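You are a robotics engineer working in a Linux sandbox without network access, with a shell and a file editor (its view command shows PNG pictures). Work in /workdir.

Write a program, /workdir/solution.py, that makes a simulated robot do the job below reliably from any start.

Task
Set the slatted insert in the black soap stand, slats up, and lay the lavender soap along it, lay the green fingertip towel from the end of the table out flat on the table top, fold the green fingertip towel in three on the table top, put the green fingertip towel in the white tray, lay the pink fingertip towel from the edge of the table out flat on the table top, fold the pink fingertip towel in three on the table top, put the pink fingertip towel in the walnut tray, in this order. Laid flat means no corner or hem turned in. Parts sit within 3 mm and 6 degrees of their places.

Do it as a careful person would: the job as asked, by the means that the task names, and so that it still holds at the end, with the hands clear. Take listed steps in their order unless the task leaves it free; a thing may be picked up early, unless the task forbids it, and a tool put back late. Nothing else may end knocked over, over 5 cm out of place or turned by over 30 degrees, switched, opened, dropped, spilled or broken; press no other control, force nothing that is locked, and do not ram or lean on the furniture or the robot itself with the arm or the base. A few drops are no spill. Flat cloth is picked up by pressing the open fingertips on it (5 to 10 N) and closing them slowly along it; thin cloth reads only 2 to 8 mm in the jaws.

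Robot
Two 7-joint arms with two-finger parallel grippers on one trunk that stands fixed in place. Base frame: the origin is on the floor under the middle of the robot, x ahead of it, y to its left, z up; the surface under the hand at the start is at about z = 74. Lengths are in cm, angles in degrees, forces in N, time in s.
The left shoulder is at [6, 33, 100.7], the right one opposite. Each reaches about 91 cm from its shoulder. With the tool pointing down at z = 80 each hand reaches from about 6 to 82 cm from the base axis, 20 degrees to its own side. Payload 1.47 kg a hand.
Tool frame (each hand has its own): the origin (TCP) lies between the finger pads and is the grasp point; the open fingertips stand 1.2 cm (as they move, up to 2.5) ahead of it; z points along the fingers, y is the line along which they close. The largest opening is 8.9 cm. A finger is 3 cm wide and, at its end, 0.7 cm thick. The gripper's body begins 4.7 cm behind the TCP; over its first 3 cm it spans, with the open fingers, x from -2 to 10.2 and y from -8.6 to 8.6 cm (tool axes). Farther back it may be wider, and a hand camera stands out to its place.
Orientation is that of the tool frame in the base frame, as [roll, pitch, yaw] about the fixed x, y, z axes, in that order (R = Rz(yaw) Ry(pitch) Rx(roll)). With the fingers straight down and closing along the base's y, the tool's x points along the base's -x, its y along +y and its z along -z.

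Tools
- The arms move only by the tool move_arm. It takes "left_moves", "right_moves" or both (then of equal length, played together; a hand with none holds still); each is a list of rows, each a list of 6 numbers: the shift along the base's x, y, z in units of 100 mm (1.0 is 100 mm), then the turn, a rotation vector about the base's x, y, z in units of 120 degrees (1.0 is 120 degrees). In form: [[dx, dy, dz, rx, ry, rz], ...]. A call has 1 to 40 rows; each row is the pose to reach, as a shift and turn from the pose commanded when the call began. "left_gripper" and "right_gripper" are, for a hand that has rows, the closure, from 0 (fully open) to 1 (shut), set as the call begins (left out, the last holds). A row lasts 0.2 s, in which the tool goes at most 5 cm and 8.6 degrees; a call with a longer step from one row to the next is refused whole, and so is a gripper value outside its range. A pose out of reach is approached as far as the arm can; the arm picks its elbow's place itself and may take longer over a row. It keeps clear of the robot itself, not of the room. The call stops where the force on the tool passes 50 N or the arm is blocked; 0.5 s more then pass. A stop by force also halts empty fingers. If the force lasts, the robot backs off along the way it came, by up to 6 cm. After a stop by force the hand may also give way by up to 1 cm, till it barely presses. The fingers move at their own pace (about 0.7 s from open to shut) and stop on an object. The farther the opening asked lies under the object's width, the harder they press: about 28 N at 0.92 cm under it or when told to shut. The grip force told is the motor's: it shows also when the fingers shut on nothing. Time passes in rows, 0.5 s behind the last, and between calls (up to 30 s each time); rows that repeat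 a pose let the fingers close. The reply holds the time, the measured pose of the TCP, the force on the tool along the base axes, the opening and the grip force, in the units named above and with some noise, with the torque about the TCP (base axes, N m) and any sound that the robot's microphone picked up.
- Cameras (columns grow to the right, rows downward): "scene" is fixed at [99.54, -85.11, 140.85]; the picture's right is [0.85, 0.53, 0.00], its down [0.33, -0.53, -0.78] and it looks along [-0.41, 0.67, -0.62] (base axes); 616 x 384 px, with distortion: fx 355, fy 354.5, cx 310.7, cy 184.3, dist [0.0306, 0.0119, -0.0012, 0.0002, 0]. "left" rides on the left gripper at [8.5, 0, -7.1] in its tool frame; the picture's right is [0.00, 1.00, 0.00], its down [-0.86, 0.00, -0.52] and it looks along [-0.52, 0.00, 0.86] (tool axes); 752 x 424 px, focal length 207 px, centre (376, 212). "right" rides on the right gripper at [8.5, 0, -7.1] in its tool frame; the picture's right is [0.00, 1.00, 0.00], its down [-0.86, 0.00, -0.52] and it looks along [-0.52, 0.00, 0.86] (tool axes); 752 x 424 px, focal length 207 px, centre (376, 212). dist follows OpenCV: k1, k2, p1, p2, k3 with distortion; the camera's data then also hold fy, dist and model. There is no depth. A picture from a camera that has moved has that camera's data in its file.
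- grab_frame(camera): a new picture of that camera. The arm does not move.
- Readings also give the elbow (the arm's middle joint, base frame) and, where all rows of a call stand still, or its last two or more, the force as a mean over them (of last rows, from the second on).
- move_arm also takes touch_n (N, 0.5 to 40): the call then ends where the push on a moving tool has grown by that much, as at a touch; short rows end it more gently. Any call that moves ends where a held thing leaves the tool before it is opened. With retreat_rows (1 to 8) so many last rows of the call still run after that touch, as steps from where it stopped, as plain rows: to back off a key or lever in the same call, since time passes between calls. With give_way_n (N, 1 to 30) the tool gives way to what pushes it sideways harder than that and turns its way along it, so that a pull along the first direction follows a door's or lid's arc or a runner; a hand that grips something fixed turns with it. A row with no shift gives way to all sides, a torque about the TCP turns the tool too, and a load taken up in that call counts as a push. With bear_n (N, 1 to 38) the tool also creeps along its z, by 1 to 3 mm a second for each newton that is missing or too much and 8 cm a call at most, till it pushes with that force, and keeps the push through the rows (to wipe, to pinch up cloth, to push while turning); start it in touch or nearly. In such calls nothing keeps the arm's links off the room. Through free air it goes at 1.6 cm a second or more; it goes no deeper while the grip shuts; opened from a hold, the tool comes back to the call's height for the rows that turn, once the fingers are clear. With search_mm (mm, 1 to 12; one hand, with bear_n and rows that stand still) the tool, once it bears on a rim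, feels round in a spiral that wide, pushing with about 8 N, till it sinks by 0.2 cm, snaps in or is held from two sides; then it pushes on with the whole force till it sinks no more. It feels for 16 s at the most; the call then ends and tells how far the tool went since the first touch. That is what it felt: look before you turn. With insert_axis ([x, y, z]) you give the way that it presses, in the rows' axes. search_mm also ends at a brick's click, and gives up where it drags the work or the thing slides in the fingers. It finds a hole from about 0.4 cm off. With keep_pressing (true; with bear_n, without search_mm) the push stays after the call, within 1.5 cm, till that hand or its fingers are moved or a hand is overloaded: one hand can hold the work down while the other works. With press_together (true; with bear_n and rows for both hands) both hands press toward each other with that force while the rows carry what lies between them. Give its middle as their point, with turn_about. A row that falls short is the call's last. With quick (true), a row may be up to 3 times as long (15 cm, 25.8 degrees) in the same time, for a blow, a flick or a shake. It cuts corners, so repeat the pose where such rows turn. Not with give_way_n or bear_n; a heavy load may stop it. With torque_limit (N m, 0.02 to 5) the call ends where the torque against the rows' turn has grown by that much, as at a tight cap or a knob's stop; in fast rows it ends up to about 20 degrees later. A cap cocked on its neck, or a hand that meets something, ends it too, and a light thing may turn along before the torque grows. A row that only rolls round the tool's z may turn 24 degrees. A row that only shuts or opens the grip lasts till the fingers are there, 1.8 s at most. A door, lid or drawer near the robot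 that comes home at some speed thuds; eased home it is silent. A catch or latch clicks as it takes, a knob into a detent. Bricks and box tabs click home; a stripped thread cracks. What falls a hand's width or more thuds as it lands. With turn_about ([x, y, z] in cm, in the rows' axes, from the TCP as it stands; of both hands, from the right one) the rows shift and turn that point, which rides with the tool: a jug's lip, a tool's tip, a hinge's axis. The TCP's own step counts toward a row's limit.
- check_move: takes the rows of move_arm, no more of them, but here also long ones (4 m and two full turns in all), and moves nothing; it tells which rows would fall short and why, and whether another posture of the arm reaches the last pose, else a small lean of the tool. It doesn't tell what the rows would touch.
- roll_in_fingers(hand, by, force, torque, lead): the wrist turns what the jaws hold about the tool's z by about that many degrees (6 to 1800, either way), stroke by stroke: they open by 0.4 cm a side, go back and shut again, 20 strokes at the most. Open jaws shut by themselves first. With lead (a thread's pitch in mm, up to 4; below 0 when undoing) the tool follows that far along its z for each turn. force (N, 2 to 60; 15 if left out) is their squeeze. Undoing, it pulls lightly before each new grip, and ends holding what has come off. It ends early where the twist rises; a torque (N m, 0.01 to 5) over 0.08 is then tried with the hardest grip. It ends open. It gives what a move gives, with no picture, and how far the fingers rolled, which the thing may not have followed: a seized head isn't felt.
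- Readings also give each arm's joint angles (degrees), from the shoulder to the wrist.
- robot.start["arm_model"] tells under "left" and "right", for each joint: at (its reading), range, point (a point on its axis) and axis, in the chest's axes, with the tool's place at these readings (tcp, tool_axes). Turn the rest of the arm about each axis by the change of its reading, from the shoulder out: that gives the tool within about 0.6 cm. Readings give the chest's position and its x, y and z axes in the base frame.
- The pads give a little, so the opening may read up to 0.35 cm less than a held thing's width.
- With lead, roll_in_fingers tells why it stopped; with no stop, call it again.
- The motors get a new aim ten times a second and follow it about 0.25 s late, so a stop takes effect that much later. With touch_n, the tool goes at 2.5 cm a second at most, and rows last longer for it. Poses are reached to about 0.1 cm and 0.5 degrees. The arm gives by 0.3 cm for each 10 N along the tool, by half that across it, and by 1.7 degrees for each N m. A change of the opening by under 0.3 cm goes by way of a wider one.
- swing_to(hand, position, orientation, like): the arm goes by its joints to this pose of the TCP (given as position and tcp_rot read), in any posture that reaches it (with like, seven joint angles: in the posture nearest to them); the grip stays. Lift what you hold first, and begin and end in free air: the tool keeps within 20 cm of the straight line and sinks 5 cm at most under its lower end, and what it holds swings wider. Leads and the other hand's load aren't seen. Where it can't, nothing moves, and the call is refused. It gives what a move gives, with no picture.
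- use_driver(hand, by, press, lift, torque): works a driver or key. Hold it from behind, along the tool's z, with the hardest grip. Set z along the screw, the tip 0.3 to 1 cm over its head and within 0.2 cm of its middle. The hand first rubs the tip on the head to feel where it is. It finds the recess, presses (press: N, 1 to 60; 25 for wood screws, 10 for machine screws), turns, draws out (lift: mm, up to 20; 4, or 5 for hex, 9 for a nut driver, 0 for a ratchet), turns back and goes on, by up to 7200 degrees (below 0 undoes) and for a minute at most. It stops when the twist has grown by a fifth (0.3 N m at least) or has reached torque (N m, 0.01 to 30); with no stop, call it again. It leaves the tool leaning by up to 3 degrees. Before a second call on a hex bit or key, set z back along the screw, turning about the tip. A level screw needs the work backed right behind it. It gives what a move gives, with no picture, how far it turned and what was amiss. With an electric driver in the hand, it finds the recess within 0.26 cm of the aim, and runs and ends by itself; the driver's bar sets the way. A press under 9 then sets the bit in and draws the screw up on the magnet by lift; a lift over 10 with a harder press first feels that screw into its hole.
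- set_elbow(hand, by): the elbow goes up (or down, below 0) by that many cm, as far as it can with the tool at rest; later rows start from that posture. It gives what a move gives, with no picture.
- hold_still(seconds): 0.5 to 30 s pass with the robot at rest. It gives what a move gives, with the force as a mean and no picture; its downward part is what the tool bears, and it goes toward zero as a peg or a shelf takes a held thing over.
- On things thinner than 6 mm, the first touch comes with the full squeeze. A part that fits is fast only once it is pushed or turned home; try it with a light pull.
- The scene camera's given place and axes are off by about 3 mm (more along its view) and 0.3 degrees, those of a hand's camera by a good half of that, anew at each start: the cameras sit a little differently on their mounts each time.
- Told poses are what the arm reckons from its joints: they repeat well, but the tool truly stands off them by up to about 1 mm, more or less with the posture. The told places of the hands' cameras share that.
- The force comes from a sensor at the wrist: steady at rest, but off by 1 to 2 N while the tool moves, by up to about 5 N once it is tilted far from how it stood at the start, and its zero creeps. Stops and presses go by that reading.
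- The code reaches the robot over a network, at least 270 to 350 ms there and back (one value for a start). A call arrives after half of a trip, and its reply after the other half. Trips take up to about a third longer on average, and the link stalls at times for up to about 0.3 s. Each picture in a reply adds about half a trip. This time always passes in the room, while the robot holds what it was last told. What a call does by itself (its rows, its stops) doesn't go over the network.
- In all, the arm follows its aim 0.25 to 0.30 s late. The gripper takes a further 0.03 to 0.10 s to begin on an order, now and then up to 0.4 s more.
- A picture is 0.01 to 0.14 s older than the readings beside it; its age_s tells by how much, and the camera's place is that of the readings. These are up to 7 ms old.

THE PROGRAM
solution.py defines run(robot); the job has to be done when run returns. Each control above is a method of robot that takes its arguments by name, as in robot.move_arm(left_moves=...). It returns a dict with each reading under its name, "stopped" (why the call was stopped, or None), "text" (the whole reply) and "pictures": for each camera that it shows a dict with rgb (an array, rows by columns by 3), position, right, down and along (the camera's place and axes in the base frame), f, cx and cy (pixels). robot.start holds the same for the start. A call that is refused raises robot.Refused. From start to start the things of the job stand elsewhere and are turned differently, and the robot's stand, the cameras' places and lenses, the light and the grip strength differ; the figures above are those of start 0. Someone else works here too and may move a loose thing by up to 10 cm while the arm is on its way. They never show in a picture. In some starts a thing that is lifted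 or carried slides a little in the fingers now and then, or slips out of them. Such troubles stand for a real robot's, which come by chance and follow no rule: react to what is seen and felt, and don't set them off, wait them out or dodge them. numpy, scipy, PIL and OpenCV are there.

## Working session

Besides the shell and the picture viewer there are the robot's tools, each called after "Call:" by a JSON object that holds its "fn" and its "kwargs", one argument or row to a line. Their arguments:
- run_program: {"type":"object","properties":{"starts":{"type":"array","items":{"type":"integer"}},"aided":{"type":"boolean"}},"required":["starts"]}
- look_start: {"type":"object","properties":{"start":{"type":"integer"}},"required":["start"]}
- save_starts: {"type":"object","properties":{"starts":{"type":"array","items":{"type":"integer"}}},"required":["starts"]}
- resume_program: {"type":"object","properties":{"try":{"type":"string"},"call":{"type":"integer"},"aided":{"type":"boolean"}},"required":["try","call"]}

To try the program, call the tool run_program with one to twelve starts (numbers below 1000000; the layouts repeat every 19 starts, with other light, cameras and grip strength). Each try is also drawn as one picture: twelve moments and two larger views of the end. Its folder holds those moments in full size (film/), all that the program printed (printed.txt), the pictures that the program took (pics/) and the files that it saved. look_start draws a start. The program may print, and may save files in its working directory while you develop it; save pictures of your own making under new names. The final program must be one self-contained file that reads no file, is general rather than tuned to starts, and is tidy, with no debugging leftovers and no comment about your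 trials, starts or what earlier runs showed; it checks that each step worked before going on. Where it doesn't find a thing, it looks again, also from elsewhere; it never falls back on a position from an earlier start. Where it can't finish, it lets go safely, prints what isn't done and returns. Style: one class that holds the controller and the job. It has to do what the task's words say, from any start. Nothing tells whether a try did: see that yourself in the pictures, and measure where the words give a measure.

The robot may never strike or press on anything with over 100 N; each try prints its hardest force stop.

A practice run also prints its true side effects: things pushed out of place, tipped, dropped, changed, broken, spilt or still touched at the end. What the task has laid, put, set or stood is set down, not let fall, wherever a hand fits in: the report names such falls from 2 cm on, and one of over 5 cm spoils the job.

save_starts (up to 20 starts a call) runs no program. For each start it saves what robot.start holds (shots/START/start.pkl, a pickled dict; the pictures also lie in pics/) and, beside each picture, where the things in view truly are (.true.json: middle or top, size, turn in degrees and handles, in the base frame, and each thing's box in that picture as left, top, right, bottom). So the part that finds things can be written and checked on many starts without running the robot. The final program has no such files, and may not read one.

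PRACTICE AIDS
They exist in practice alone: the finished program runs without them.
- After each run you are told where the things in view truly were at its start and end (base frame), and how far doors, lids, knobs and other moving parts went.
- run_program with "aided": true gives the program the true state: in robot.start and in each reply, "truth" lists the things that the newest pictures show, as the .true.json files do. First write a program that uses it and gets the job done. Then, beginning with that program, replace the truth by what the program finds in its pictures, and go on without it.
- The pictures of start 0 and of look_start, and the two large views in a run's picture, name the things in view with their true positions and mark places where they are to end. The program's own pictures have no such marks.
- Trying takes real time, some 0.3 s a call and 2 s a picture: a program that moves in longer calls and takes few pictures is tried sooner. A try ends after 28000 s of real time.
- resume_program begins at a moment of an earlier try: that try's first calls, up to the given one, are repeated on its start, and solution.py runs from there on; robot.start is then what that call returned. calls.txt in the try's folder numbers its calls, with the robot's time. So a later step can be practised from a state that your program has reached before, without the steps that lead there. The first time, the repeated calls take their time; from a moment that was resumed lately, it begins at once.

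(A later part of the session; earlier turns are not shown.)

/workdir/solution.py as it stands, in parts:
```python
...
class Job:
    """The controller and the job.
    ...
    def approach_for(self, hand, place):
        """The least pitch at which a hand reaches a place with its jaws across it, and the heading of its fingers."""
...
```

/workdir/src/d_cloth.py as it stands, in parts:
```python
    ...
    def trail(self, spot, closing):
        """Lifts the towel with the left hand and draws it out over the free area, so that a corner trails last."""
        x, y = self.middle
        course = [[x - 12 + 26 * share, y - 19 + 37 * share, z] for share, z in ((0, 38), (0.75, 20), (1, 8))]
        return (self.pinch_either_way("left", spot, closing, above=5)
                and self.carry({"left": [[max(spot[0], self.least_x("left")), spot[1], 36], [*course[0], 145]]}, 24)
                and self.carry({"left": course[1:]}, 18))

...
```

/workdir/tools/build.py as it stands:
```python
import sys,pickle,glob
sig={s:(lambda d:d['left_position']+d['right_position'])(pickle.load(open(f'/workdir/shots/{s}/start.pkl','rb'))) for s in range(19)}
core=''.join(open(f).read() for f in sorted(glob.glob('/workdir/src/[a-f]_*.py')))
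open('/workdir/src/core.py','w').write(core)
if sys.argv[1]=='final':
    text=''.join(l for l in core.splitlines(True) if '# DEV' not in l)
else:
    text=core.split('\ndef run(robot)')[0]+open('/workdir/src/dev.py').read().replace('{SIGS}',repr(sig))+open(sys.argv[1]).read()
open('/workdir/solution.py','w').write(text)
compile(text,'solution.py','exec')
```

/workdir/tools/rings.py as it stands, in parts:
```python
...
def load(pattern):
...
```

View /workdir/view/b.png

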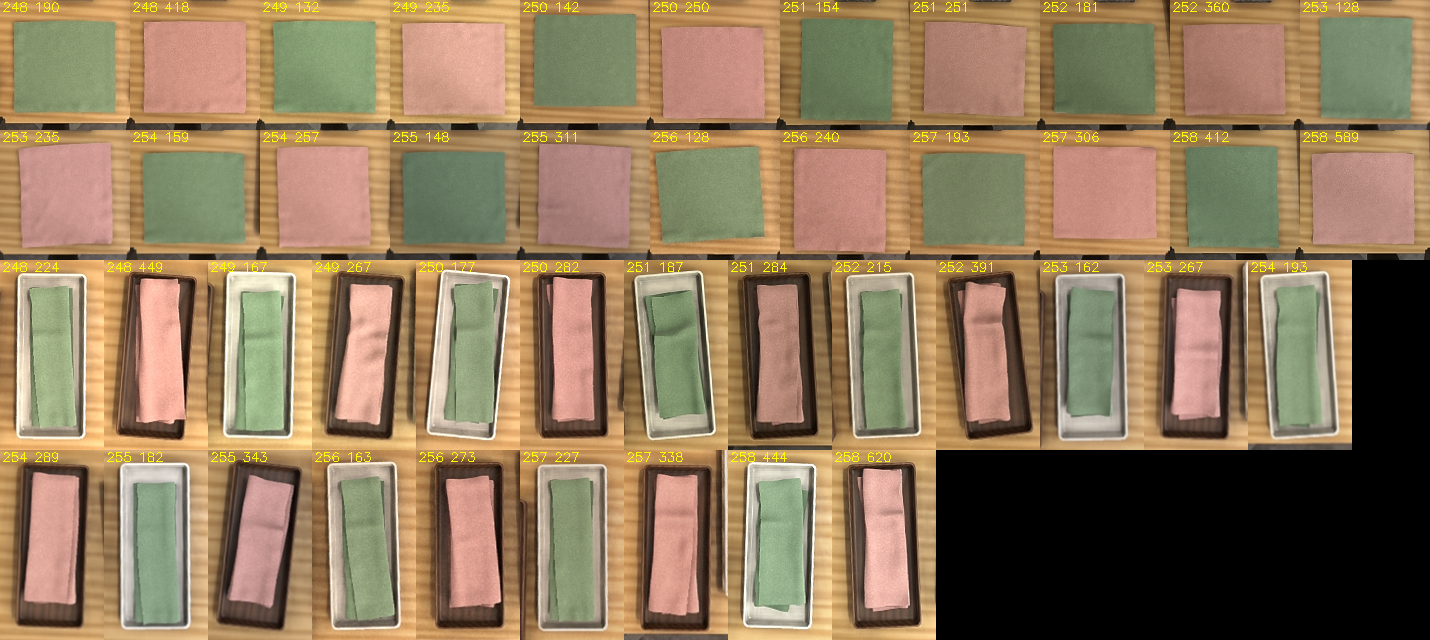

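View /workdir/view/a.png

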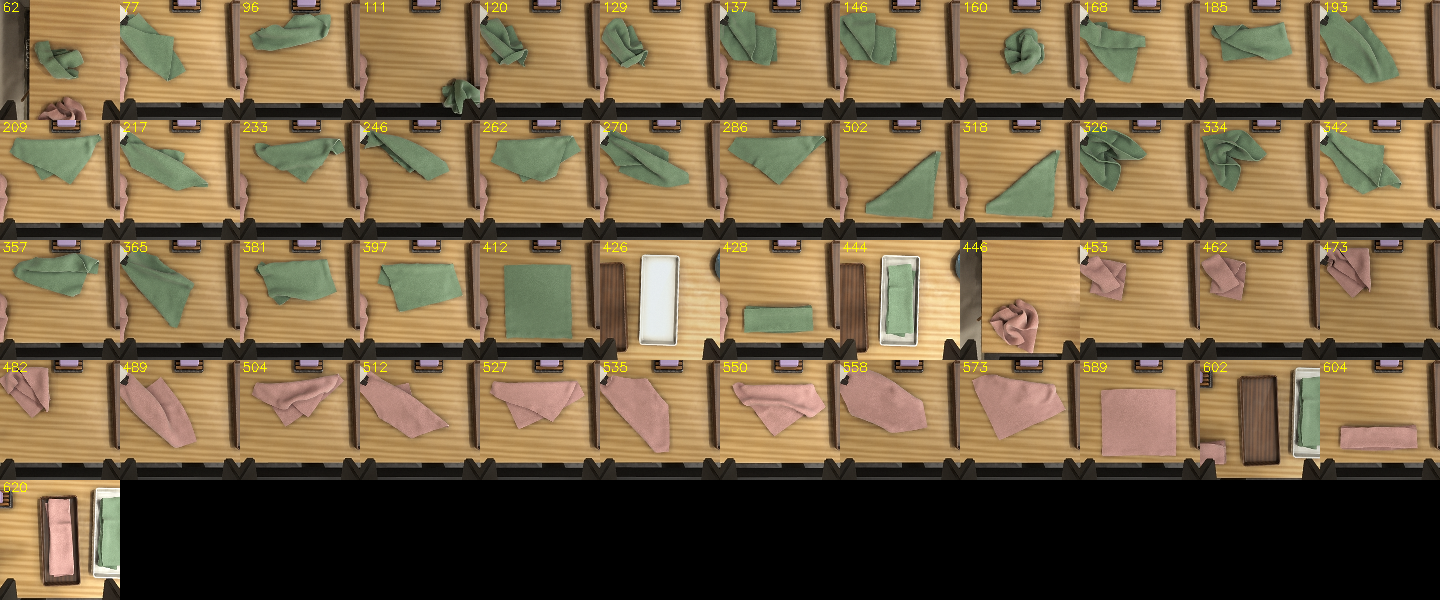

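```bash
cd /workdir && python3 tools/build.py final && cat > tools/t_plan.py <<'EOF'
import numpy as np,importlib.util,glob,json
spec=importlib.util.spec_from_file_location('s','/workdir/solution.py'); S=importlib.util.module_from_spec(spec); spec.loader.exec_module(S)
class R: start={}
J=S.Job(R)
for x in (62,67,69,72,75,77):
    print(x,[min(J.approach_for(h,np.array([x,y,90.]))[0] for h in S.HANDS) for y in (-23.5,-13.5,-8.5,-3.5,-1,1.5,6.5,11.5)])
tops=set()
for s in range(19):
    T={t['name']:t for f in glob.glob(f'/workdir/shots/{s}/pics/*.true.json') for t in json.load(open(f))['things']}
    tops.add(tuple(T['table top']['top'][:2]))
print(sorted(tops))
EOF
python3 tools/t_plan.py; sed -n 84,112p runs/046_start258/calls.txt | tr '\n' ';'; ls runs/046_start258/pics | grep png | head -20 | tr '\n' ' '
```

```text
62 [0, 0, 0, 0, 0, 0, 0, 0]
67 [0, 0, 0, 0, 0, 0, 0, 0]
69 [0, 0, 0, 0, 4, 2, 0, 0]
72 [0, 0, 2, 12, 18, 18, 6, 0]
75 [0, 16, 26, inf, inf, inf, 32, 20]
77 [inf, inf, inf, inf, inf, inf, inf, inf]
[(65.0, -45.5), (65.0, -35.5), (65.0, -25.5), (65.0, -15.5), (70.0, -30.5), (70.0, -20.5), (70.0, -15.5)]
84 214.4 s swing_to;85 217.2 s move_arm;86 217.6 s grab_frame;87 222.0 s move_arm;88 224.5 s move_arm;89 228.0 s move_arm;90 231.3 s move_arm;91 235.4 s move_arm;92 238.5 s move_arm;93 238.9 s grab_frame;94 240.7 s move_arm;95 242.6 s move_arm;96 243.9 s move_arm;97 246.1 s swing_to;98 248.0 s move_arm;99 249.9 s swing_to;100 252.8 s move_arm;101 253.2 s grab_frame;102 256.8 s move_arm;103 259.8 s move_arm;104 262.2 s move_arm;105 266.4 s move_arm;106 270.5 s move_arm;107 273.5 s move_arm;108 273.9 s grab_frame;109 275.7 s move_arm;110 277.6 s move_arm;111 279.0 s move_arm;112 281.8 s swing_to;000_left.png 000_right.png 000_scene.png 005_left.png 006_right.png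 009_left.png 011_left.png 018_left.png 025_left.png 029_right.png 032_right.png 038_right.png 041_right.png 043_right.png 046_right.png 052_right.png 060_right.png 062_left.png 077_right.png 096_right.png 
```

```bash
cd /workdir && grep -n grab_frame runs/046_start258/calls.txt | sed -n 15,19p; a=$(grep grab_frame runs/046_start258/calls.txt | sed -n 17p | cut -d' ' -f1); sed -n "$a,$((a+16))p" runs/046_start258/calls.txt | tr '\n' ';'; python3 - <<'EOF'
import cv2,numpy as np
cv2.imwrite('/workdir/view/a.png',np.hstack([cv2.imread(f'/workdir/runs/046_start258/pics/{k}_right.png')[:,100:652] for k in ('096','111')]))
EOF
```

```text
48:48 115.8 s grab_frame
59:59 151.3 s grab_frame
74:74 183.6 s grab_frame
86:86 217.6 s grab_frame
93:93 238.9 s grab_frame
74 183.6 s grab_frame;75 187.9 s move_arm;76 191.0 s move_arm;77 197.3 s move_arm;78 201.8 s move_arm;79 206.3 s move_arm;80 208.2 s move_arm;81 209.5 s move_arm;82 211.4 s move_arm;83 213.1 s swing_to;84 214.4 s swing_to;85 217.2 s move_arm;86 217.6 s grab_frame;87 222.0 s move_arm;88 224.5 s move_arm;89 228.0 s move_arm;90 231.3 s move_arm;
```

View /workdir/view/a.png

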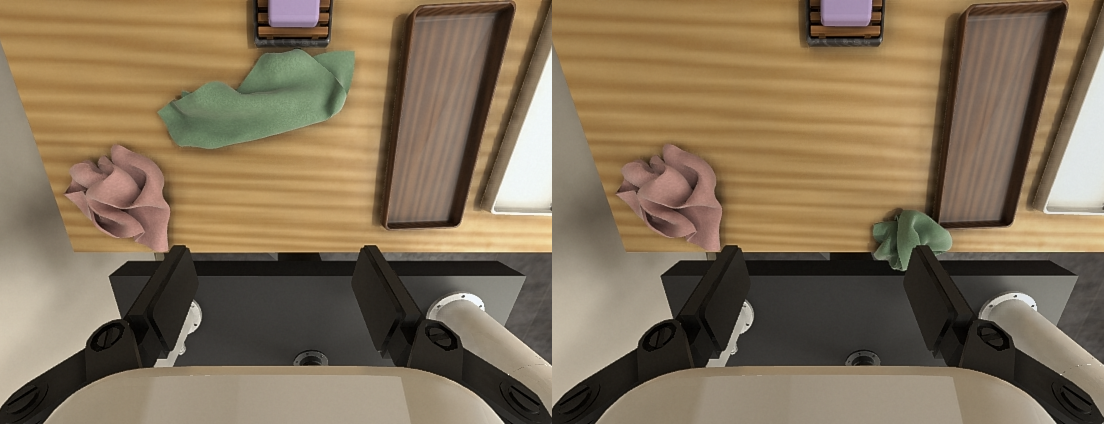

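```bash
cd /workdir && sed -i 's/course = \[\[x - 12 + 26 \* share, y - 19 + 37 \* share, z\]/course = [[x - 9 + 23 * share, y - 19 + 37 * share, z]/' src/d_cloth.py && python3 tools/build.py final && cp solution.py final_v5.py && diff final_v4.py final_v5.py
```

```text
554c554,555
<             if lies is None and (self.look_closely(hand, part, pitch) is None or self.plan_for(part)[0] != hand):
---
>             if lies is None and (self.look_closely(hand, part, pitch) is None
>                                  or self.approach_for(hand, self.places[part])[0] > pitch + 2):
716c717
<         course = [[x - 12 + 26 * share, y - 19 + 37 * share, z] for share, z in ((0, 38), (0.75, 20), (1, 8))]
---
>         course = [[x - 9 + 23 * share, y - 19 + 37 * share, z] for share, z in ((0, 38), (0.75, 20), (1, 8))]
```

Call:
{"fn": "run_program", "kwargs": {
  "starts": [247,259,260,261,262,263,264,265,266,267,268,269]
}}

```text
start 247: the program ran to its end; ended at 1399 s after 547 calls; force stops 0; side effects: none; picture: runs/047_start247/film.png
truly, at the start (base frame, cm): slatted insert middle [81.0, 1.1, 74.8], turned 19.0 degrees; lavender soap middle [64.5, -19.9, 75.1], turned -33.0 degrees; fingertip towel middle [63.7, 25.4, 76.5], its own corners [[68.5, 24.6, 74.3], [63.5, 16.5, 74.3], [56.8, 17.4, 74.3], [71.7, 29.7, 74.3]], 23% lying open; table top top [70.0, -30.5, 74.0], turned -90.0 degrees; tray white top [54.7, -52.9, 74.6], turned -2.0 degrees; fingertip towel middle [40.0, 23.2, 76.0], its own corners [[43.3, 30.8, 74.3], [49.0, 22.9, 74.3], [28.0, 18.2, 74.3], [41.1, 28.5, 76.7]], 34% lying open; tray walnut top [48.0, -33.2, 74.6], turned 2.0 degrees; walnut tray middle [48.0, -33.2, 75.3], turned 2.0 degrees; soap stand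 middle [67.0, -8.5, 74.9], turned -90.0 degrees
truly, at the end (base frame, cm): slatted insert middle [67.0, -8.6, 75.8], turned 90.0 degrees; lavender soap middle [67.0, -8.5, 77.8], turned 89.0 degrees; fingertip towel middle [54.6, -53.1, 75.5], its own corners [[68.9, -49.0, 76.3], [40.3, -50.7, 76.9], [39.1, -55.3, 74.9], [68.3, -58.2, 74.9]], 37% lying open; table top top [70.0, -30.5, 74.0], turned -90.0 degrees; tray white top [54.7, -52.9, 74.6], turned -2.0 degrees; fingertip towel middle [48.6, -32.8, 75.6], its own corners [[61.7, -37.6, 76.8], [61.5, -27.7, 75.3], [35.1, -27.8, 74.9], [35.8, -38.2, 76.2]], 36% lying open; tray walnut top [48.0, -33.2, 74.6], turned 2.0 degrees; walnut tray middle [48.0, -33.2, 75.3], turned 2.0 degrees; soap stand middle [67.0, -8.5, 74.9], turned -90.0 degrees; white tray middle [54.7, -52.9, 75.3], turned -2.0 degrees

start 259: the program ran to its end; ended at 598 s after 239 calls; force stops 0; side effects: none; picture: runs/047_start259/film.png
truly, at the start (base frame, cm): slatted insert middle [51.0, 7.0, 74.8], turned 7.0 degrees; lavender soap middle [53.0, -10.3, 75.1], turned -43.0 degrees; fingertip towel middle [58.7, 30.4, 76.5], its own corners [[63.5, 29.6, 74.3], [58.5, 21.5, 74.3], [51.8, 22.4, 74.3], [66.7, 34.7, 74.3]], 23% lying open; table top top [65.0, -25.5, 74.0], turned -90.0 degrees; tray white top [41.5, -48.8, 74.6], turned -1.0 degrees; fingertip towel middle [35.0, 28.2, 76.0], its own corners [[38.3, 35.8, 74.3], [44.0, 27.9, 74.3], [23.0, 23.2, 74.3], [36.1, 33.5, 76.7]], 34% lying open; tray walnut top [44.6, -27.6, 74.6], turned 9.0 degrees; soap stand middle [62.0, -3.5, 74.9], turned -90.0 degrees; walnut tray middle [44.6, -27.6, 75.3], turned 9.0 degrees
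truly, at the end (base frame, cm): slatted insert middle [62.1, -3.4, 75.8], turned -90.0 degrees; lavender soap middle [62.0, -3.5, 77.8], turned 90.0 degrees; fingertip towel middle [40.3, -49.4, 75.5], its own corners [[54.3, -45.4, 76.8], [25.8, -46.4, 76.3], [25.0, -51.7, 74.9], [54.3, -54.2, 74.9]], 36% lying open; table top top [65.0, -25.5, 74.0], turned -90.0 degrees; tray white top [41.5, -48.8, 74.6], turned -1.0 degrees; fingertip towel middle [45.5, -27.2, 75.6], its own corners [[59.5, -27.6, 76.4], [56.6, -19.3, 75.0], [30.6, -26.5, 74.9], [34.1, -33.9, 77.4]], 35% lying open; tray walnut top [44.6, -27.6, 74.6], turned 9.0 degrees; walnut tray middle [44.6, -27.6, 75.3], turned 9.0 degrees; soap stand middle [62.0, -3.5, 74.9], turned -90.0 degrees; white tray middle [41.5, -48.8, 75.3], turned -1.0 degrees

start 260: the program ran to its end; ended at 601 s after 250 calls; force stops 0; side effects: none; picture: runs/047_start260/film.png
truly, at the start (base frame, cm): slatted insert middle [51.4, -2.8, 74.8], turned 54.0 degrees; lavender soap middle [72.5, -16.0, 75.1], turned 63.0 degrees; fingertip towel middle [58.7, 20.4, 76.5], its own corners [[63.6, 19.6, 74.3], [58.5, 11.5, 74.3], [51.8, 12.4, 74.3], [66.7, 24.7, 74.3]], 23% lying open; table top top [65.0, -35.5, 74.0], turned -90.0 degrees; tray white top [43.8, -57.6, 74.6], turned -6.0 degrees; fingertip towel middle [38.4, 18.2, 75.9], its own corners [[40.2, 25.7, 74.3], [48.4, 17.7, 74.3], [26.0, 14.1, 74.3], [39.1, 23.3, 75.8]], 36% lying open; tray walnut top [44.0, -37.6, 74.6], turned 6.0 degrees; walnut tray middle [44.0, -37.6, 75.3], turned 6.0 degrees; soap stand middle [62.0, -13.5, 74.9], turned -90.0 degrees; white tray middle [43.8, -57.6, 75.3], turned -6.0 degrees
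truly, at the end (base frame, cm): slatted insert middle [62.1, -13.4, 75.8], turned 90.0 degrees; lavender soap middle [62.0, -13.5, 77.8], turned 90.0 degrees; fingertip towel middle [44.0, -57.4, 75.6], its own corners [[32.4, -51.5, 77.0], [29.5, -60.4, 75.0], [55.7, -64.0, 74.9], [56.7, -53.9, 76.8]], 35% lying open; table top top [65.0, -35.5, 74.0], turned -90.0 degrees; tray white top [43.8, -57.6, 74.6], turned -6.0 degrees; fingertip towel middle [44.3, -37.1, 75.6], its own corners [[58.2, -40.0, 76.8], [31.0, -43.3, 76.2], [29.0, -34.7, 74.9], [57.9, -30.9, 74.9]], 35% lying open; tray walnut top [44.0, -37.6, 74.6], turned 6.0 degrees; walnut tray middle [44.0, -37.6, 75.3], turned 6.0 degrees; soap stand middle [62.0, -13.5, 74.9], turned -90.0 degrees

start 261: the program ran to its end; ended at 678 s after 265 calls; force stops 0; side effects: none; picture: runs/047_start261/film.png
truly, at the start (base frame, cm): slatted insert middle [67.2, 23.1, 74.8], turned -61.0 degrees; lavender soap middle [71.4, -10.4, 75.1], turned 173.0 degrees; fingertip towel middle [63.7, 40.3, 76.5], its own corners [[68.6, 39.5, 74.3], [63.5, 31.4, 74.3], [56.8, 32.4, 74.3], [71.7, 44.6, 74.3]], 23% lying open; table top top [70.0, -15.5, 74.0], turned -90.0 degrees; tray white top [51.9, -36.3, 74.6], turned -9.0 degrees; fingertip towel middle [40.0, 38.2, 76.0], its own corners [[43.3, 45.8, 74.3], [49.0, 37.9, 74.3], [28.0, 33.2, 74.3], [41.1, 43.4, 76.7]], 34% lying open; tray walnut top [47.8, -16.2, 74.6], turned -5.0 degrees; white tray middle [51.9, -36.3, 75.3], turned -9.0 degrees; blue pyjama top middle [67.4, -70.0, 76.9], its own corners (two of the hem, then the upper outer ends) [[72.2, -72.0, 74.2], [65.6, -71.4, 74.1], [58.8, -72.0, 74.1],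 [73.9, -66.2, 74.1]], the middle of its top edge [61.9, -68.5, 76.2], 20% lying open
truly, at the end (base frame, cm): slatted insert middle [67.0, 6.5, 75.8], turned -90.0 degrees; lavender soap middle [67.0, 6.5, 77.8], turned -90.0 degrees; fingertip towel middle [50.6, -36.5, 75.5], its own corners [[35.1, -37.8, 75.0], [64.1, -43.2, 75.0], [65.5, -34.7, 76.3], [36.5, -31.8, 76.8]], 36% lying open; tray white top [51.9, -36.3, 74.6], turned -9.0 degrees; fingertip towel middle [48.9, -16.3, 75.6], its own corners [[33.6, -12.3, 74.9], [62.9, -12.9, 74.9], [62.3, -22.4, 76.6], [34.3, -17.7, 76.8]], 35% lying open; tray walnut top [47.8, -16.2, 74.6], turned -5.0 degrees; walnut tray middle [47.8, -16.2, 75.3], turned -5.0 degrees; white tray middle [51.9, -36.3, 75.3], turned -9.0 degrees; soap stand middle [67.0, 6.5, 74.9], turned -90.0 degrees

start 262: the program ran to its end; ended at 627 s after 254 calls; force stops 0; side effects: none; picture: runs/047_start262/film.png
truly, at the start (base frame, cm): slatted insert middle [63.4, 13.5, 74.8], turned -68.0 degrees; lavender soap middle [68.7, -17.7, 75.1], turned 124.0 degrees; fingertip towel middle [58.7, 30.3, 76.5], its own corners [[63.6, 29.6, 74.3], [58.5, 21.5, 74.3], [52.2, 22.2, 74.3], [66.7, 34.7, 74.3]], 23% lying open; table top top [65.0, -25.5, 74.0], turned -90.0 degrees; tray white top [47.1, -48.4, 74.6], turned -7.0 degrees; fingertip towel middle [39.6, 26.9, 75.9], its own corners [[41.7, 34.3, 74.3], [49.5, 26.9, 74.3], [27.8, 21.8, 74.3], [39.1, 32.7, 77.1]], 39% lying open; tray walnut top [42.8, -26.1, 74.6], turned 10.0 degrees; white tray middle [47.1, -48.4, 75.3], turned -7.0 degrees; blue pyjama top middle [62.4, -79.9, 76.9], its own corners (two of the hem, then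 the upper outer ends) [[67.2, -81.9, 74.2], [60.7, -81.4, 74.1], [53.9, -82.0, 74.1], [68.9, -76.2, 74.1]], the middle of its top edge [56.9, -78.5, 76.2], 20% lying open
truly, at the end (base frame, cm): slatted insert middle [61.9, -3.5, 75.8], turned -90.0 degrees; lavender soap middle [61.9, -3.5, 77.8], turned -91.0 degrees; fingertip towel middle [45.9, -48.6, 75.5], its own corners [[60.3, -53.6, 76.6], [31.5, -51.7, 76.2], [31.3, -43.0, 74.9], [60.7, -45.0, 74.9]], 36% lying open; table top top [65.0, -25.5, 74.0], turned -90.0 degrees; tray white top [47.1, -48.4, 74.6], turned -7.0 degrees; fingertip towel middle [43.3, -25.1, 75.6], its own corners [[28.7, -24.2, 75.1], [31.6, -30.5, 77.3], [56.6, -27.9, 76.4], [54.5, -18.4, 74.9]], 35% lying open; tray walnut top [42.8, -26.1, 74.6], turned 10.0 degrees; walnut tray middle [42.8, -26.1, 75.3], turned 10.0 degrees; soap stand middle [62.0, -3.5, 74.9], turned -90.0 degrees; white tray middle [47.1, -48.4, 75.3], turned -7.0 degrees

start 263: the program ran to its end; ended at 564 s after 226 calls; force stops 0; side effects: none; picture: runs/047_start263/film.png
truly, at the start (base frame, cm): slatted insert middle [57.8, 4.4, 74.8], turned -104.0 degrees; lavender soap middle [71.4, -23.4, 75.1], turned -45.0 degrees; fingertip towel middle [63.7, 25.4, 76.5], its own corners [[68.5, 24.6, 74.3], [63.5, 16.5, 74.3], [56.8, 17.4, 74.3], [71.7, 29.7, 74.3]], 23% lying open; table top top [70.0, -30.5, 74.0], turned -90.0 degrees; tray white top [49.0, -53.4, 74.6], turned -8.0 degrees; fingertip towel middle [44.2, 26.4, 76.0], its own corners [[47.2, 34.3, 74.3], [53.9, 25.6, 74.3], [31.8, 23.1, 74.3], [45.5, 31.4, 75.5]], 35% lying open; tray walnut top [47.3, -31.2, 74.6], turned -5.0 degrees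; white tray middle [49.0, -53.4, 75.3], turned -8.0 degrees; blue pyjama top middle [67.4, -84.9, 76.9], its own corners (two of the hem, then the upper outer ends) [[72.2, -86.9, 74.2], [65.7, -86.4, 74.1], [58.9, -87.0, 74.1], [73.9, -81.2, 74.1]], the middle of its top edge [61.9, -83.5, 76.2], 20% lying open
truly, at the end (base frame, cm): slatted insert middle [67.1, -8.4, 75.8], turned -90.0 degrees; lavender soap middle [67.2, -8.5, 77.8], turned 89.0 degrees; fingertip towel middle [49.0, -53.1, 75.6], its own corners [[36.0, -46.0, 76.8], [64.2, -52.3, 76.6], [61.4, -60.7, 74.9], [33.0, -54.2, 75.0]], 36% lying open; table top top [70.0, -30.5, 74.0], turned -90.0 degrees; tray white top [49.0, -53.4, 74.6], turned -8.0 degrees; fingertip towel middle [47.9, -31.3, 75.6], its own corners [[61.8, -36.8, 76.6], [33.9, -33.9, 76.7], [33.1, -27.0, 74.9], [62.4, -27.6, 74.9]], 35% lying open; tray walnut top [47.3, -31.2, 74.6], turned -5.0 degrees; walnut tray middle [47.3, -31.2, 75.3], turned -5.0 degrees; soap stand middle [67.0, -8.5, 74.9], turned -90.0 degrees; white tray middle [49.0, -53.4, 75.3], turned -8.0 degrees

start 264: the program ran to its end; ended at 665 s after 316 calls; force stops 0; side effects: none; picture: runs/047_start264/film.png
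truly, at the start (base frame, cm): slatted insert middle [65.1, -9.0, 74.8], turned -173.0 degrees; lavender soap middle [77.4, -13.0, 75.1], turned -122.0 degrees; fingertip towel middle [63.7, 35.4, 76.5], its own corners [[68.5, 34.6, 74.3], [63.5, 26.5, 74.3], [56.8, 27.4, 74.3], [71.7, 39.7, 74.3]], 23% lying open; table top top [70.0, -20.5, 74.0], turned -90.0 degrees; tray white top [48.8, -41.3, 74.6], turned -2.0 degrees; fingertip towel middle [44.9, 37.8, 75.8], its own corners [[48.0, 45.1, 74.3], [54.6, 35.6, 74.3], [32.8, 35.0, 74.3], [46.4, 42.2, 75.8]], 36% lying open; tray walnut top [50.9, -23.0, 74.6], turned 3.0 degrees; blue pyjama top middle [67.4, -74.9, 76.9], its own corners (two of the hem, then the upper outer ends) [[72.2, -76.9, 74.2], [65.7, -76.4, 74.1], [58.9, -77.0, 74.1], [73.9, -71.2, 74.1]], the middle of its top edge [61.9, -73.5, 76.2], 20% lying open; white tray middle [48.8, -41.3, 75.3], turned -2.0 degrees
truly, at the end (base frame, cm): slatted insert middle [66.5, -11.1, 74.8], turned -176.0 degrees; lavender soap middle [77.4, -13.0, 75.1], turned -122.0 degrees; fingertip towel middle [63.7, 35.4, 76.5], its own corners [[68.5, 34.6, 74.3], [63.5, 26.5, 74.3], [56.8, 27.4, 74.3], [71.7, 39.7, 74.3]], 23% lying open; table top top [70.0, -20.5, 74.0], turned -90.0 degrees; tray white top [48.8, -41.3, 74.6], turned -2.0 degrees; fingertip towel middle [44.9, 37.8, 75.8], its own corners [[48.0, 45.1, 74.3], [54.6, 35.6, 74.3], [32.8, 35.0, 74.3], [46.4, 42.2, 75.8]], 36% lying open; tray walnut top [50.9, -23.1, 74.6], turned 3.0 degrees; walnut tray middle [50.9, -23.1, 75.3], turned 3.0 degrees; white tray middle [48.8, -41.3, 75.3], turned -2.0 degrees; soap stand middle [68.0, -2.4, 74.9], turned -86.0 degrees
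Not done: set the insert in the stand and lay the soap on it
Not done: lay out, fold and put away the green towel
Not done: lay out, fold and put away the pink towel
Not done: leave the soap in its place

start 265: the program ran to its end; ended at 513 s after 206 calls; force stops 0; side effects: none; picture: runs/047_start265/film.png
truly, at the start (base frame, cm): slatted insert middle [57.6, -6.4, 74.8], turned 76.0 degrees; lavender soap middle [71.3, -34.7, 75.1], turned -65.0 degrees; fingertip towel middle [58.7, 10.4, 76.5], its own corners [[63.6, 9.6, 74.3], [58.5, 1.5, 74.3], [51.8, 2.4, 74.3], [66.7, 14.7, 74.3]], 23% lying open; table top top [65.0, -45.5, 74.0], turned -90.0 degrees; tray white top [48.5, -67.9, 74.6], turned 4.0 degrees; fingertip towel middle [35.0, 8.2, 76.0], its own corners [[38.3, 15.8, 74.3], [44.0, 7.9, 74.3], [23.0, 3.2, 74.3], [36.1, 13.5, 76.7]], 34% lying open; tray walnut top [43.1, -49.1, 74.6], turned -4.0 degrees; walnut tray middle [43.1, -49.1, 75.3], turned -4.0 degrees; soap stand middle [62.0, -23.5, 74.9], turned -90.0 degrees
truly, at the end (base frame, cm): slatted insert middle [62.0, -23.5, 75.8], turned 90.0 degrees; lavender soap middle [62.0, -23.5, 77.8], turned 90.0 degrees; fingertip towel middle [48.8, -67.5, 75.5], its own corners [[35.8, -73.0, 74.9], [35.4, -63.5, 76.5], [61.6, -62.7, 76.1], [62.1, -72.0, 74.9]], 35% lying open; table top top [65.0, -45.5, 74.0], turned -90.0 degrees; tray white top [48.5, -67.9, 74.6], turned 4.0 degrees; fingertip towel middle [43.5, -48.8, 75.6], its own corners [[30.3, -42.9, 75.1], [30.3, -51.9, 77.2], [55.6, -55.5, 76.8], [56.8, -45.8, 74.9]], 35% lying open; tray walnut top [43.1, -49.1, 74.6], turned -4.0 degrees; soap stand middle [62.0, -23.5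, 74.9], turned -90.0 degrees; walnut tray middle [43.1, -49.1, 75.3], turned -4.0 degrees

start 266: the program ran to its end; ended at 594 s after 243 calls; force stops 0; side effects: none; picture: runs/047_start266/film.png
truly, at the start (base frame, cm): slatted insert middle [81.0, 1.1, 74.8], turned 19.0 degrees; lavender soap middle [64.5, -19.9, 75.1], turned -33.0 degrees; fingertip towel middle [63.7, 25.4, 76.5], its own corners [[68.5, 24.6, 74.3], [63.5, 16.5, 74.3], [56.8, 17.4, 74.3], [71.7, 29.7, 74.3]], 23% lying open; table top top [70.0, -30.5, 74.0], turned -90.0 degrees; tray white top [54.7, -52.9, 74.6], turned -2.0 degrees; fingertip towel middle [40.0, 23.2, 76.0], its own corners [[43.3, 30.8, 74.3], [49.0, 22.9, 74.3], [28.0, 18.2, 74.3], [41.1, 28.5, 76.7]], 34% lying open; tray walnut top [48.0, -33.2, 74.6], turned 2.0 degrees; walnut tray middle [48.0, -33.2, 75.3], turned 2.0 degrees; soap stand middle [67.0, -8.5, 74.9], turned -90.0 degrees
truly, at the end (base frame, cm): slatted insert middle [67.1, -8.5, 75.8], turned 91.0 degrees; lavender soap middle [67.0, -8.5, 77.8], turned 91.0 degrees; fingertip towel middle [53.8, -53.4, 75.5], its own corners [[39.5, -56.5, 74.9], [40.7, -50.1, 76.4], [66.8, -49.1, 76.7], [66.2, -58.9, 74.9]], 37% lying open; table top top [70.0, -30.5, 74.0], turned -90.0 degrees; tray white top [54.7, -52.9, 74.6], turned -2.0 degrees; fingertip towel middle [48.7, -33.4, 75.6], its own corners [[34.4, -29.9, 74.9], [36.9, -38.4, 77.3], [62.0, -37.2, 76.1], [60.9, -27.7, 74.9]], 35% lying open; tray walnut top [48.0, -33.2, 74.6], turned 2.0 degrees; walnut tray middle [48.0, -33.2, 75.3], turned 2.0 degrees; soap stand middle [67.0, -8.5, 74.9], turned -90.0 degrees; white tray middle [54.7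, -52.9, 75.3], turned -2.0 degrees

start 267: the program ran to its end; ended at 527 s after 218 calls; force stops 0; side effects: none; picture: runs/047_start267/film.png
truly, at the start (base frame, cm): slatted insert middle [58.0, -18.4, 74.8], turned 95.0 degrees; lavender soap middle [72.3, 10.1, 75.1], turned 106.0 degrees; fingertip towel middle [63.7, 25.4, 76.5], its own corners [[68.5, 24.6, 74.3], [63.5, 16.5, 74.3], [56.8, 17.4, 74.3], [71.7, 29.7, 74.3]], 23% lying open; table top top [70.0, -30.5, 74.0], turned -90.0 degrees; tray white top [52.0, -53.9, 74.6], turned 0.0 degrees; fingertip towel middle [40.0, 23.2, 76.0], its own corners [[43.3, 30.8, 74.3], [49.0, 22.9, 74.3], [28.0, 18.2, 74.3], [41.1, 28.5, 76.7]], 34% lying open; tray walnut top [49.9, -34.3, 74.6], turned -5.0 degrees; walnut tray middle [49.9, -34.3, 75.3], turned -5.0 degrees; soap stand middle [67.0, -8.5, 74.9], turned -90.0 degrees
truly, at the end (base frame, cm): slatted insert middle [67.0, -8.6, 75.8], turned 90.0 degrees; lavender soap middle [66.9, -8.5, 77.8], turned -90.0 degrees; fingertip towel middle [52.7, -54.4, 75.6], its own corners [[66.8, -49.6, 76.6], [38.3, -52.5, 77.1], [37.3, -57.2, 75.0], [66.5, -58.6, 74.9]], 37% lying open; table top top [70.0, -30.5, 74.0], turned -90.0 degrees; tray white top [52.0, -53.9, 74.6], turned 0.0 degrees; fingertip towel middle [49.9, -34.1, 75.5], its own corners [[35.0, -30.6, 74.9], [64.2, -30.2, 74.9], [63.7, -39.3, 76.4], [35.2, -35.5, 76.2]], 36% lying open; tray walnut top [49.9, -34.3, 74.6], turned -5.0 degrees; walnut tray middle [49.9, -34.3, 75.3], turned -5.0 degrees; soap stand middle [67.0, -8.5, 74.9], turned -90.0 degrees; white tray middle [52.0, -53.9, 75.3], turned 0.0 degrees

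start 268: the program ran to its end; ended at 585 s after 235 calls; force stops 0; side effects: none; picture: runs/047_start268/film.png
truly, at the start (base frame, cm): slatted insert middle [55.8, 15.3, 74.8], turned 2.0 degrees; lavender soap middle [61.6, -9.9, 75.1], turned 27.0 degrees; fingertip towel middle [63.7, 35.3, 76.6], its own corners [[68.6, 34.5, 74.3], [63.5, 26.4, 74.3], [57.0, 27.3, 74.3], [71.7, 39.7, 74.3]], 23% lying open; table top top [70.0, -20.5, 74.0], turned -90.0 degrees; tray white top [51.9, -42.3, 74.6], turned -2.0 degrees; fingertip towel middle [45.8, 35.6, 75.8], its own corners [[48.7, 43.1, 74.3], [54.6, 33.4, 74.2], [33.9, 33.1, 74.3], [46.9, 40.4, 77.2]], 37% lying open; tray walnut top [50.4, -24.0, 74.6], turned -5.0 degrees; walnut tray middle [50.4, -24.0, 75.3], turned -5.0 degrees; soap stand middle [67.0, 1.5, 74.9], turned -90.0 degrees
truly, at the end (base frame, cm): slatted insert middle [66.9, 1.5, 75.8], turned -90.0 degrees; lavender soap middle [67.0, 1.7, 77.8], turned 90.0 degrees; fingertip towel middle [50.7, -42.7, 75.6], its own corners [[64.6, -37.9, 74.9], [36.0, -37.5, 75.2], [36.8, -48.4, 76.9], [65.8, -45.6, 76.1]], 38% lying open; table top top [70.0, -20.5, 74.0], turned -90.0 degrees; tray white top [51.9, -42.3, 74.6], turned -2.0 degrees; fingertip towel middle [50.7, -23.1, 75.6], its own corners [[35.5, -19.7, 74.9], [65.1, -19.9, 74.9], [64.4, -29.1, 76.1], [36.0, -24.1, 76.7]], 36% lying open; tray walnut top [50.4, -24.0, 74.6], turned -5.0 degrees; walnut tray middle [50.4, -24.0, 75.3], turned -5.0 degrees; white tray middle [51.9, -42.3, 75.3], turned -2.0 degrees; soap stand middle [67.0, 1.5, 74.9], turned -90.0 degrees

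start 269: the program ran to its end; ended at 556 s after 222 calls; force stops 0; side effects: none; picture: runs/047_start269/film.png
truly, at the start (base frame, cm): slatted insert middle [79.4, 11.5, 74.8], turned 10.0 degrees; lavender soap middle [70.8, -9.5, 75.1], turned 151.0 degrees; fingertip towel middle [58.7, 30.4, 76.5], its own corners [[63.5, 29.6, 74.3], [58.5, 21.5, 74.3], [51.8, 22.4, 74.3], [66.7, 34.7, 74.3]], 23% lying open; table top top [65.0, -25.5, 74.0], turned -90.0 degrees; tray white top [49.1, -48.5, 74.6], turned -5.0 degrees; fingertip towel middle [35.0, 28.2, 76.0], its own corners [[38.3, 35.8, 74.3], [44.0, 27.9, 74.3], [23.0, 23.2, 74.3], [36.1, 33.5, 76.7]], 34% lying open; tray walnut top [44.9, -28.6, 74.6], turned 1.0 degrees; white tray middle [49.1, -48.5, 75.3], turned -5.0 degrees; walnut tray middle [44.9, -28.6, 75.3], turned 1.0 degrees; soap stand middle [62.0, -3.5, 74.9], turned -90.0 degrees; blue pyjama top middle [62.4, -79.9, 76.9], its own corners (two of the hem, then the upper outer ends) [[67.2, -81.9, 74.2], [60.7, -81.4, 74.1], [53.9, -82.0, 74.1], [68.9, -76.2, 74.1]], the middle of its top edge [56.9, -78.5, 76.2], 20% lying open
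truly, at the end (base frame, cm): slatted insert middle [62.1, -3.5, 75.8], turned 90.0 degrees; lavender soap middle [62.1, -3.6, 77.8], turned -90.0 degrees; fingertip towel middle [49.2, -49.0, 75.6], its own corners [[63.9, -46.0, 76.4], [35.3, -44.0, 76.8], [33.4, -51.1, 74.9], [62.5, -54.6, 75.0]], 35% lying open; table top top [65.0, -25.5, 74.0], turned -90.0 degrees; tray white top [49.1, -48.5, 74.6], turned -5.0 degrees; fingertip towel middle [44.8, -27.8, 75.6], its own corners [[29.8, -25.3, 74.9], [59.1, -23.4, 74.9], [57.6, -32.6, 76.5], [30.3, -30.0, 76.5]], 36% lying open; tray walnut top [44.9, -28.6, 74.6], turned 1.0 degrees; walnut tray middle [44.9, -28.6, 75.3], turned 1.0 degrees; soap stand middle [62.0, -3.5, 74.9], turned -90.0 degrees; white tray middle [49.1, -48.5, 75.3], turned -5.0 degrees
```

```bash
cd /workdir && sed -n 1,44p runs/047_start264/calls.txt | sed 's/move_arm/mv/; s/grab_frame/PIC/' | tr '\n' ';'; python3 - <<'EOF'
import cv2,glob,numpy as np,json
fs=sorted(glob.glob('/workdir/runs/047_start264/pics/*_[lr]*.png'))[2:17]
T=[]
for f in fs:
    t=cv2.resize(cv2.imread(f)[:380,166:586],(280,253),interpolation=cv2.INTER_AREA); cv2.putText(t,f.split('/')[-1][:5]+str(np.round(json.load(open(f[:-3]+'json'))['position'])),(2,14),0,0.5,(0,255,255),1); T.append(t)
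cv2.imwrite('/workdir/view/a.png',np.vstack([np.hstack(T[i:i+5]) for i in range(0,15,5)]))
EOF
```

```text
1 4.3 s swing_to;2 7.9 s swing_to;3 10.1 s mv;4 10.4 s PIC;5 10.9 s PIC;6 24.2 s mv;7 24.6 s PIC;8 29.1 s mv;9 29.5 s PIC;10 31.7 s mv;11 33.6 s mv;12 35.7 s mv;13 38.3 s mv;14 39.8 s mv;15 43.4 s mv;16 43.7 s PIC;17 48.2 s mv;18 48.6 s PIC;19 50.7 s mv;20 52.8 s mv;21 54.1 s mv;22 57.7 s mv;23 58.0 s PIC;24 62.5 s mv;25 62.8 s PIC;26 64.9 s mv;27 67.1 s mv;28 68.6 s mv;29 72.1 s mv;30 72.5 s PIC;31 77.0 s mv;32 77.3 s PIC;33 79.3 s mv;34 81.5 s mv;35 82.9 s mv;36 86.5 s mv;37 86.9 s PIC;38 91.4 s mv;39 91.7 s PIC;40 93.9 s mv;41 96.0 s mv;42 98.2 s mv;43 102.5 s mv;44 102.8 s PIC;
```

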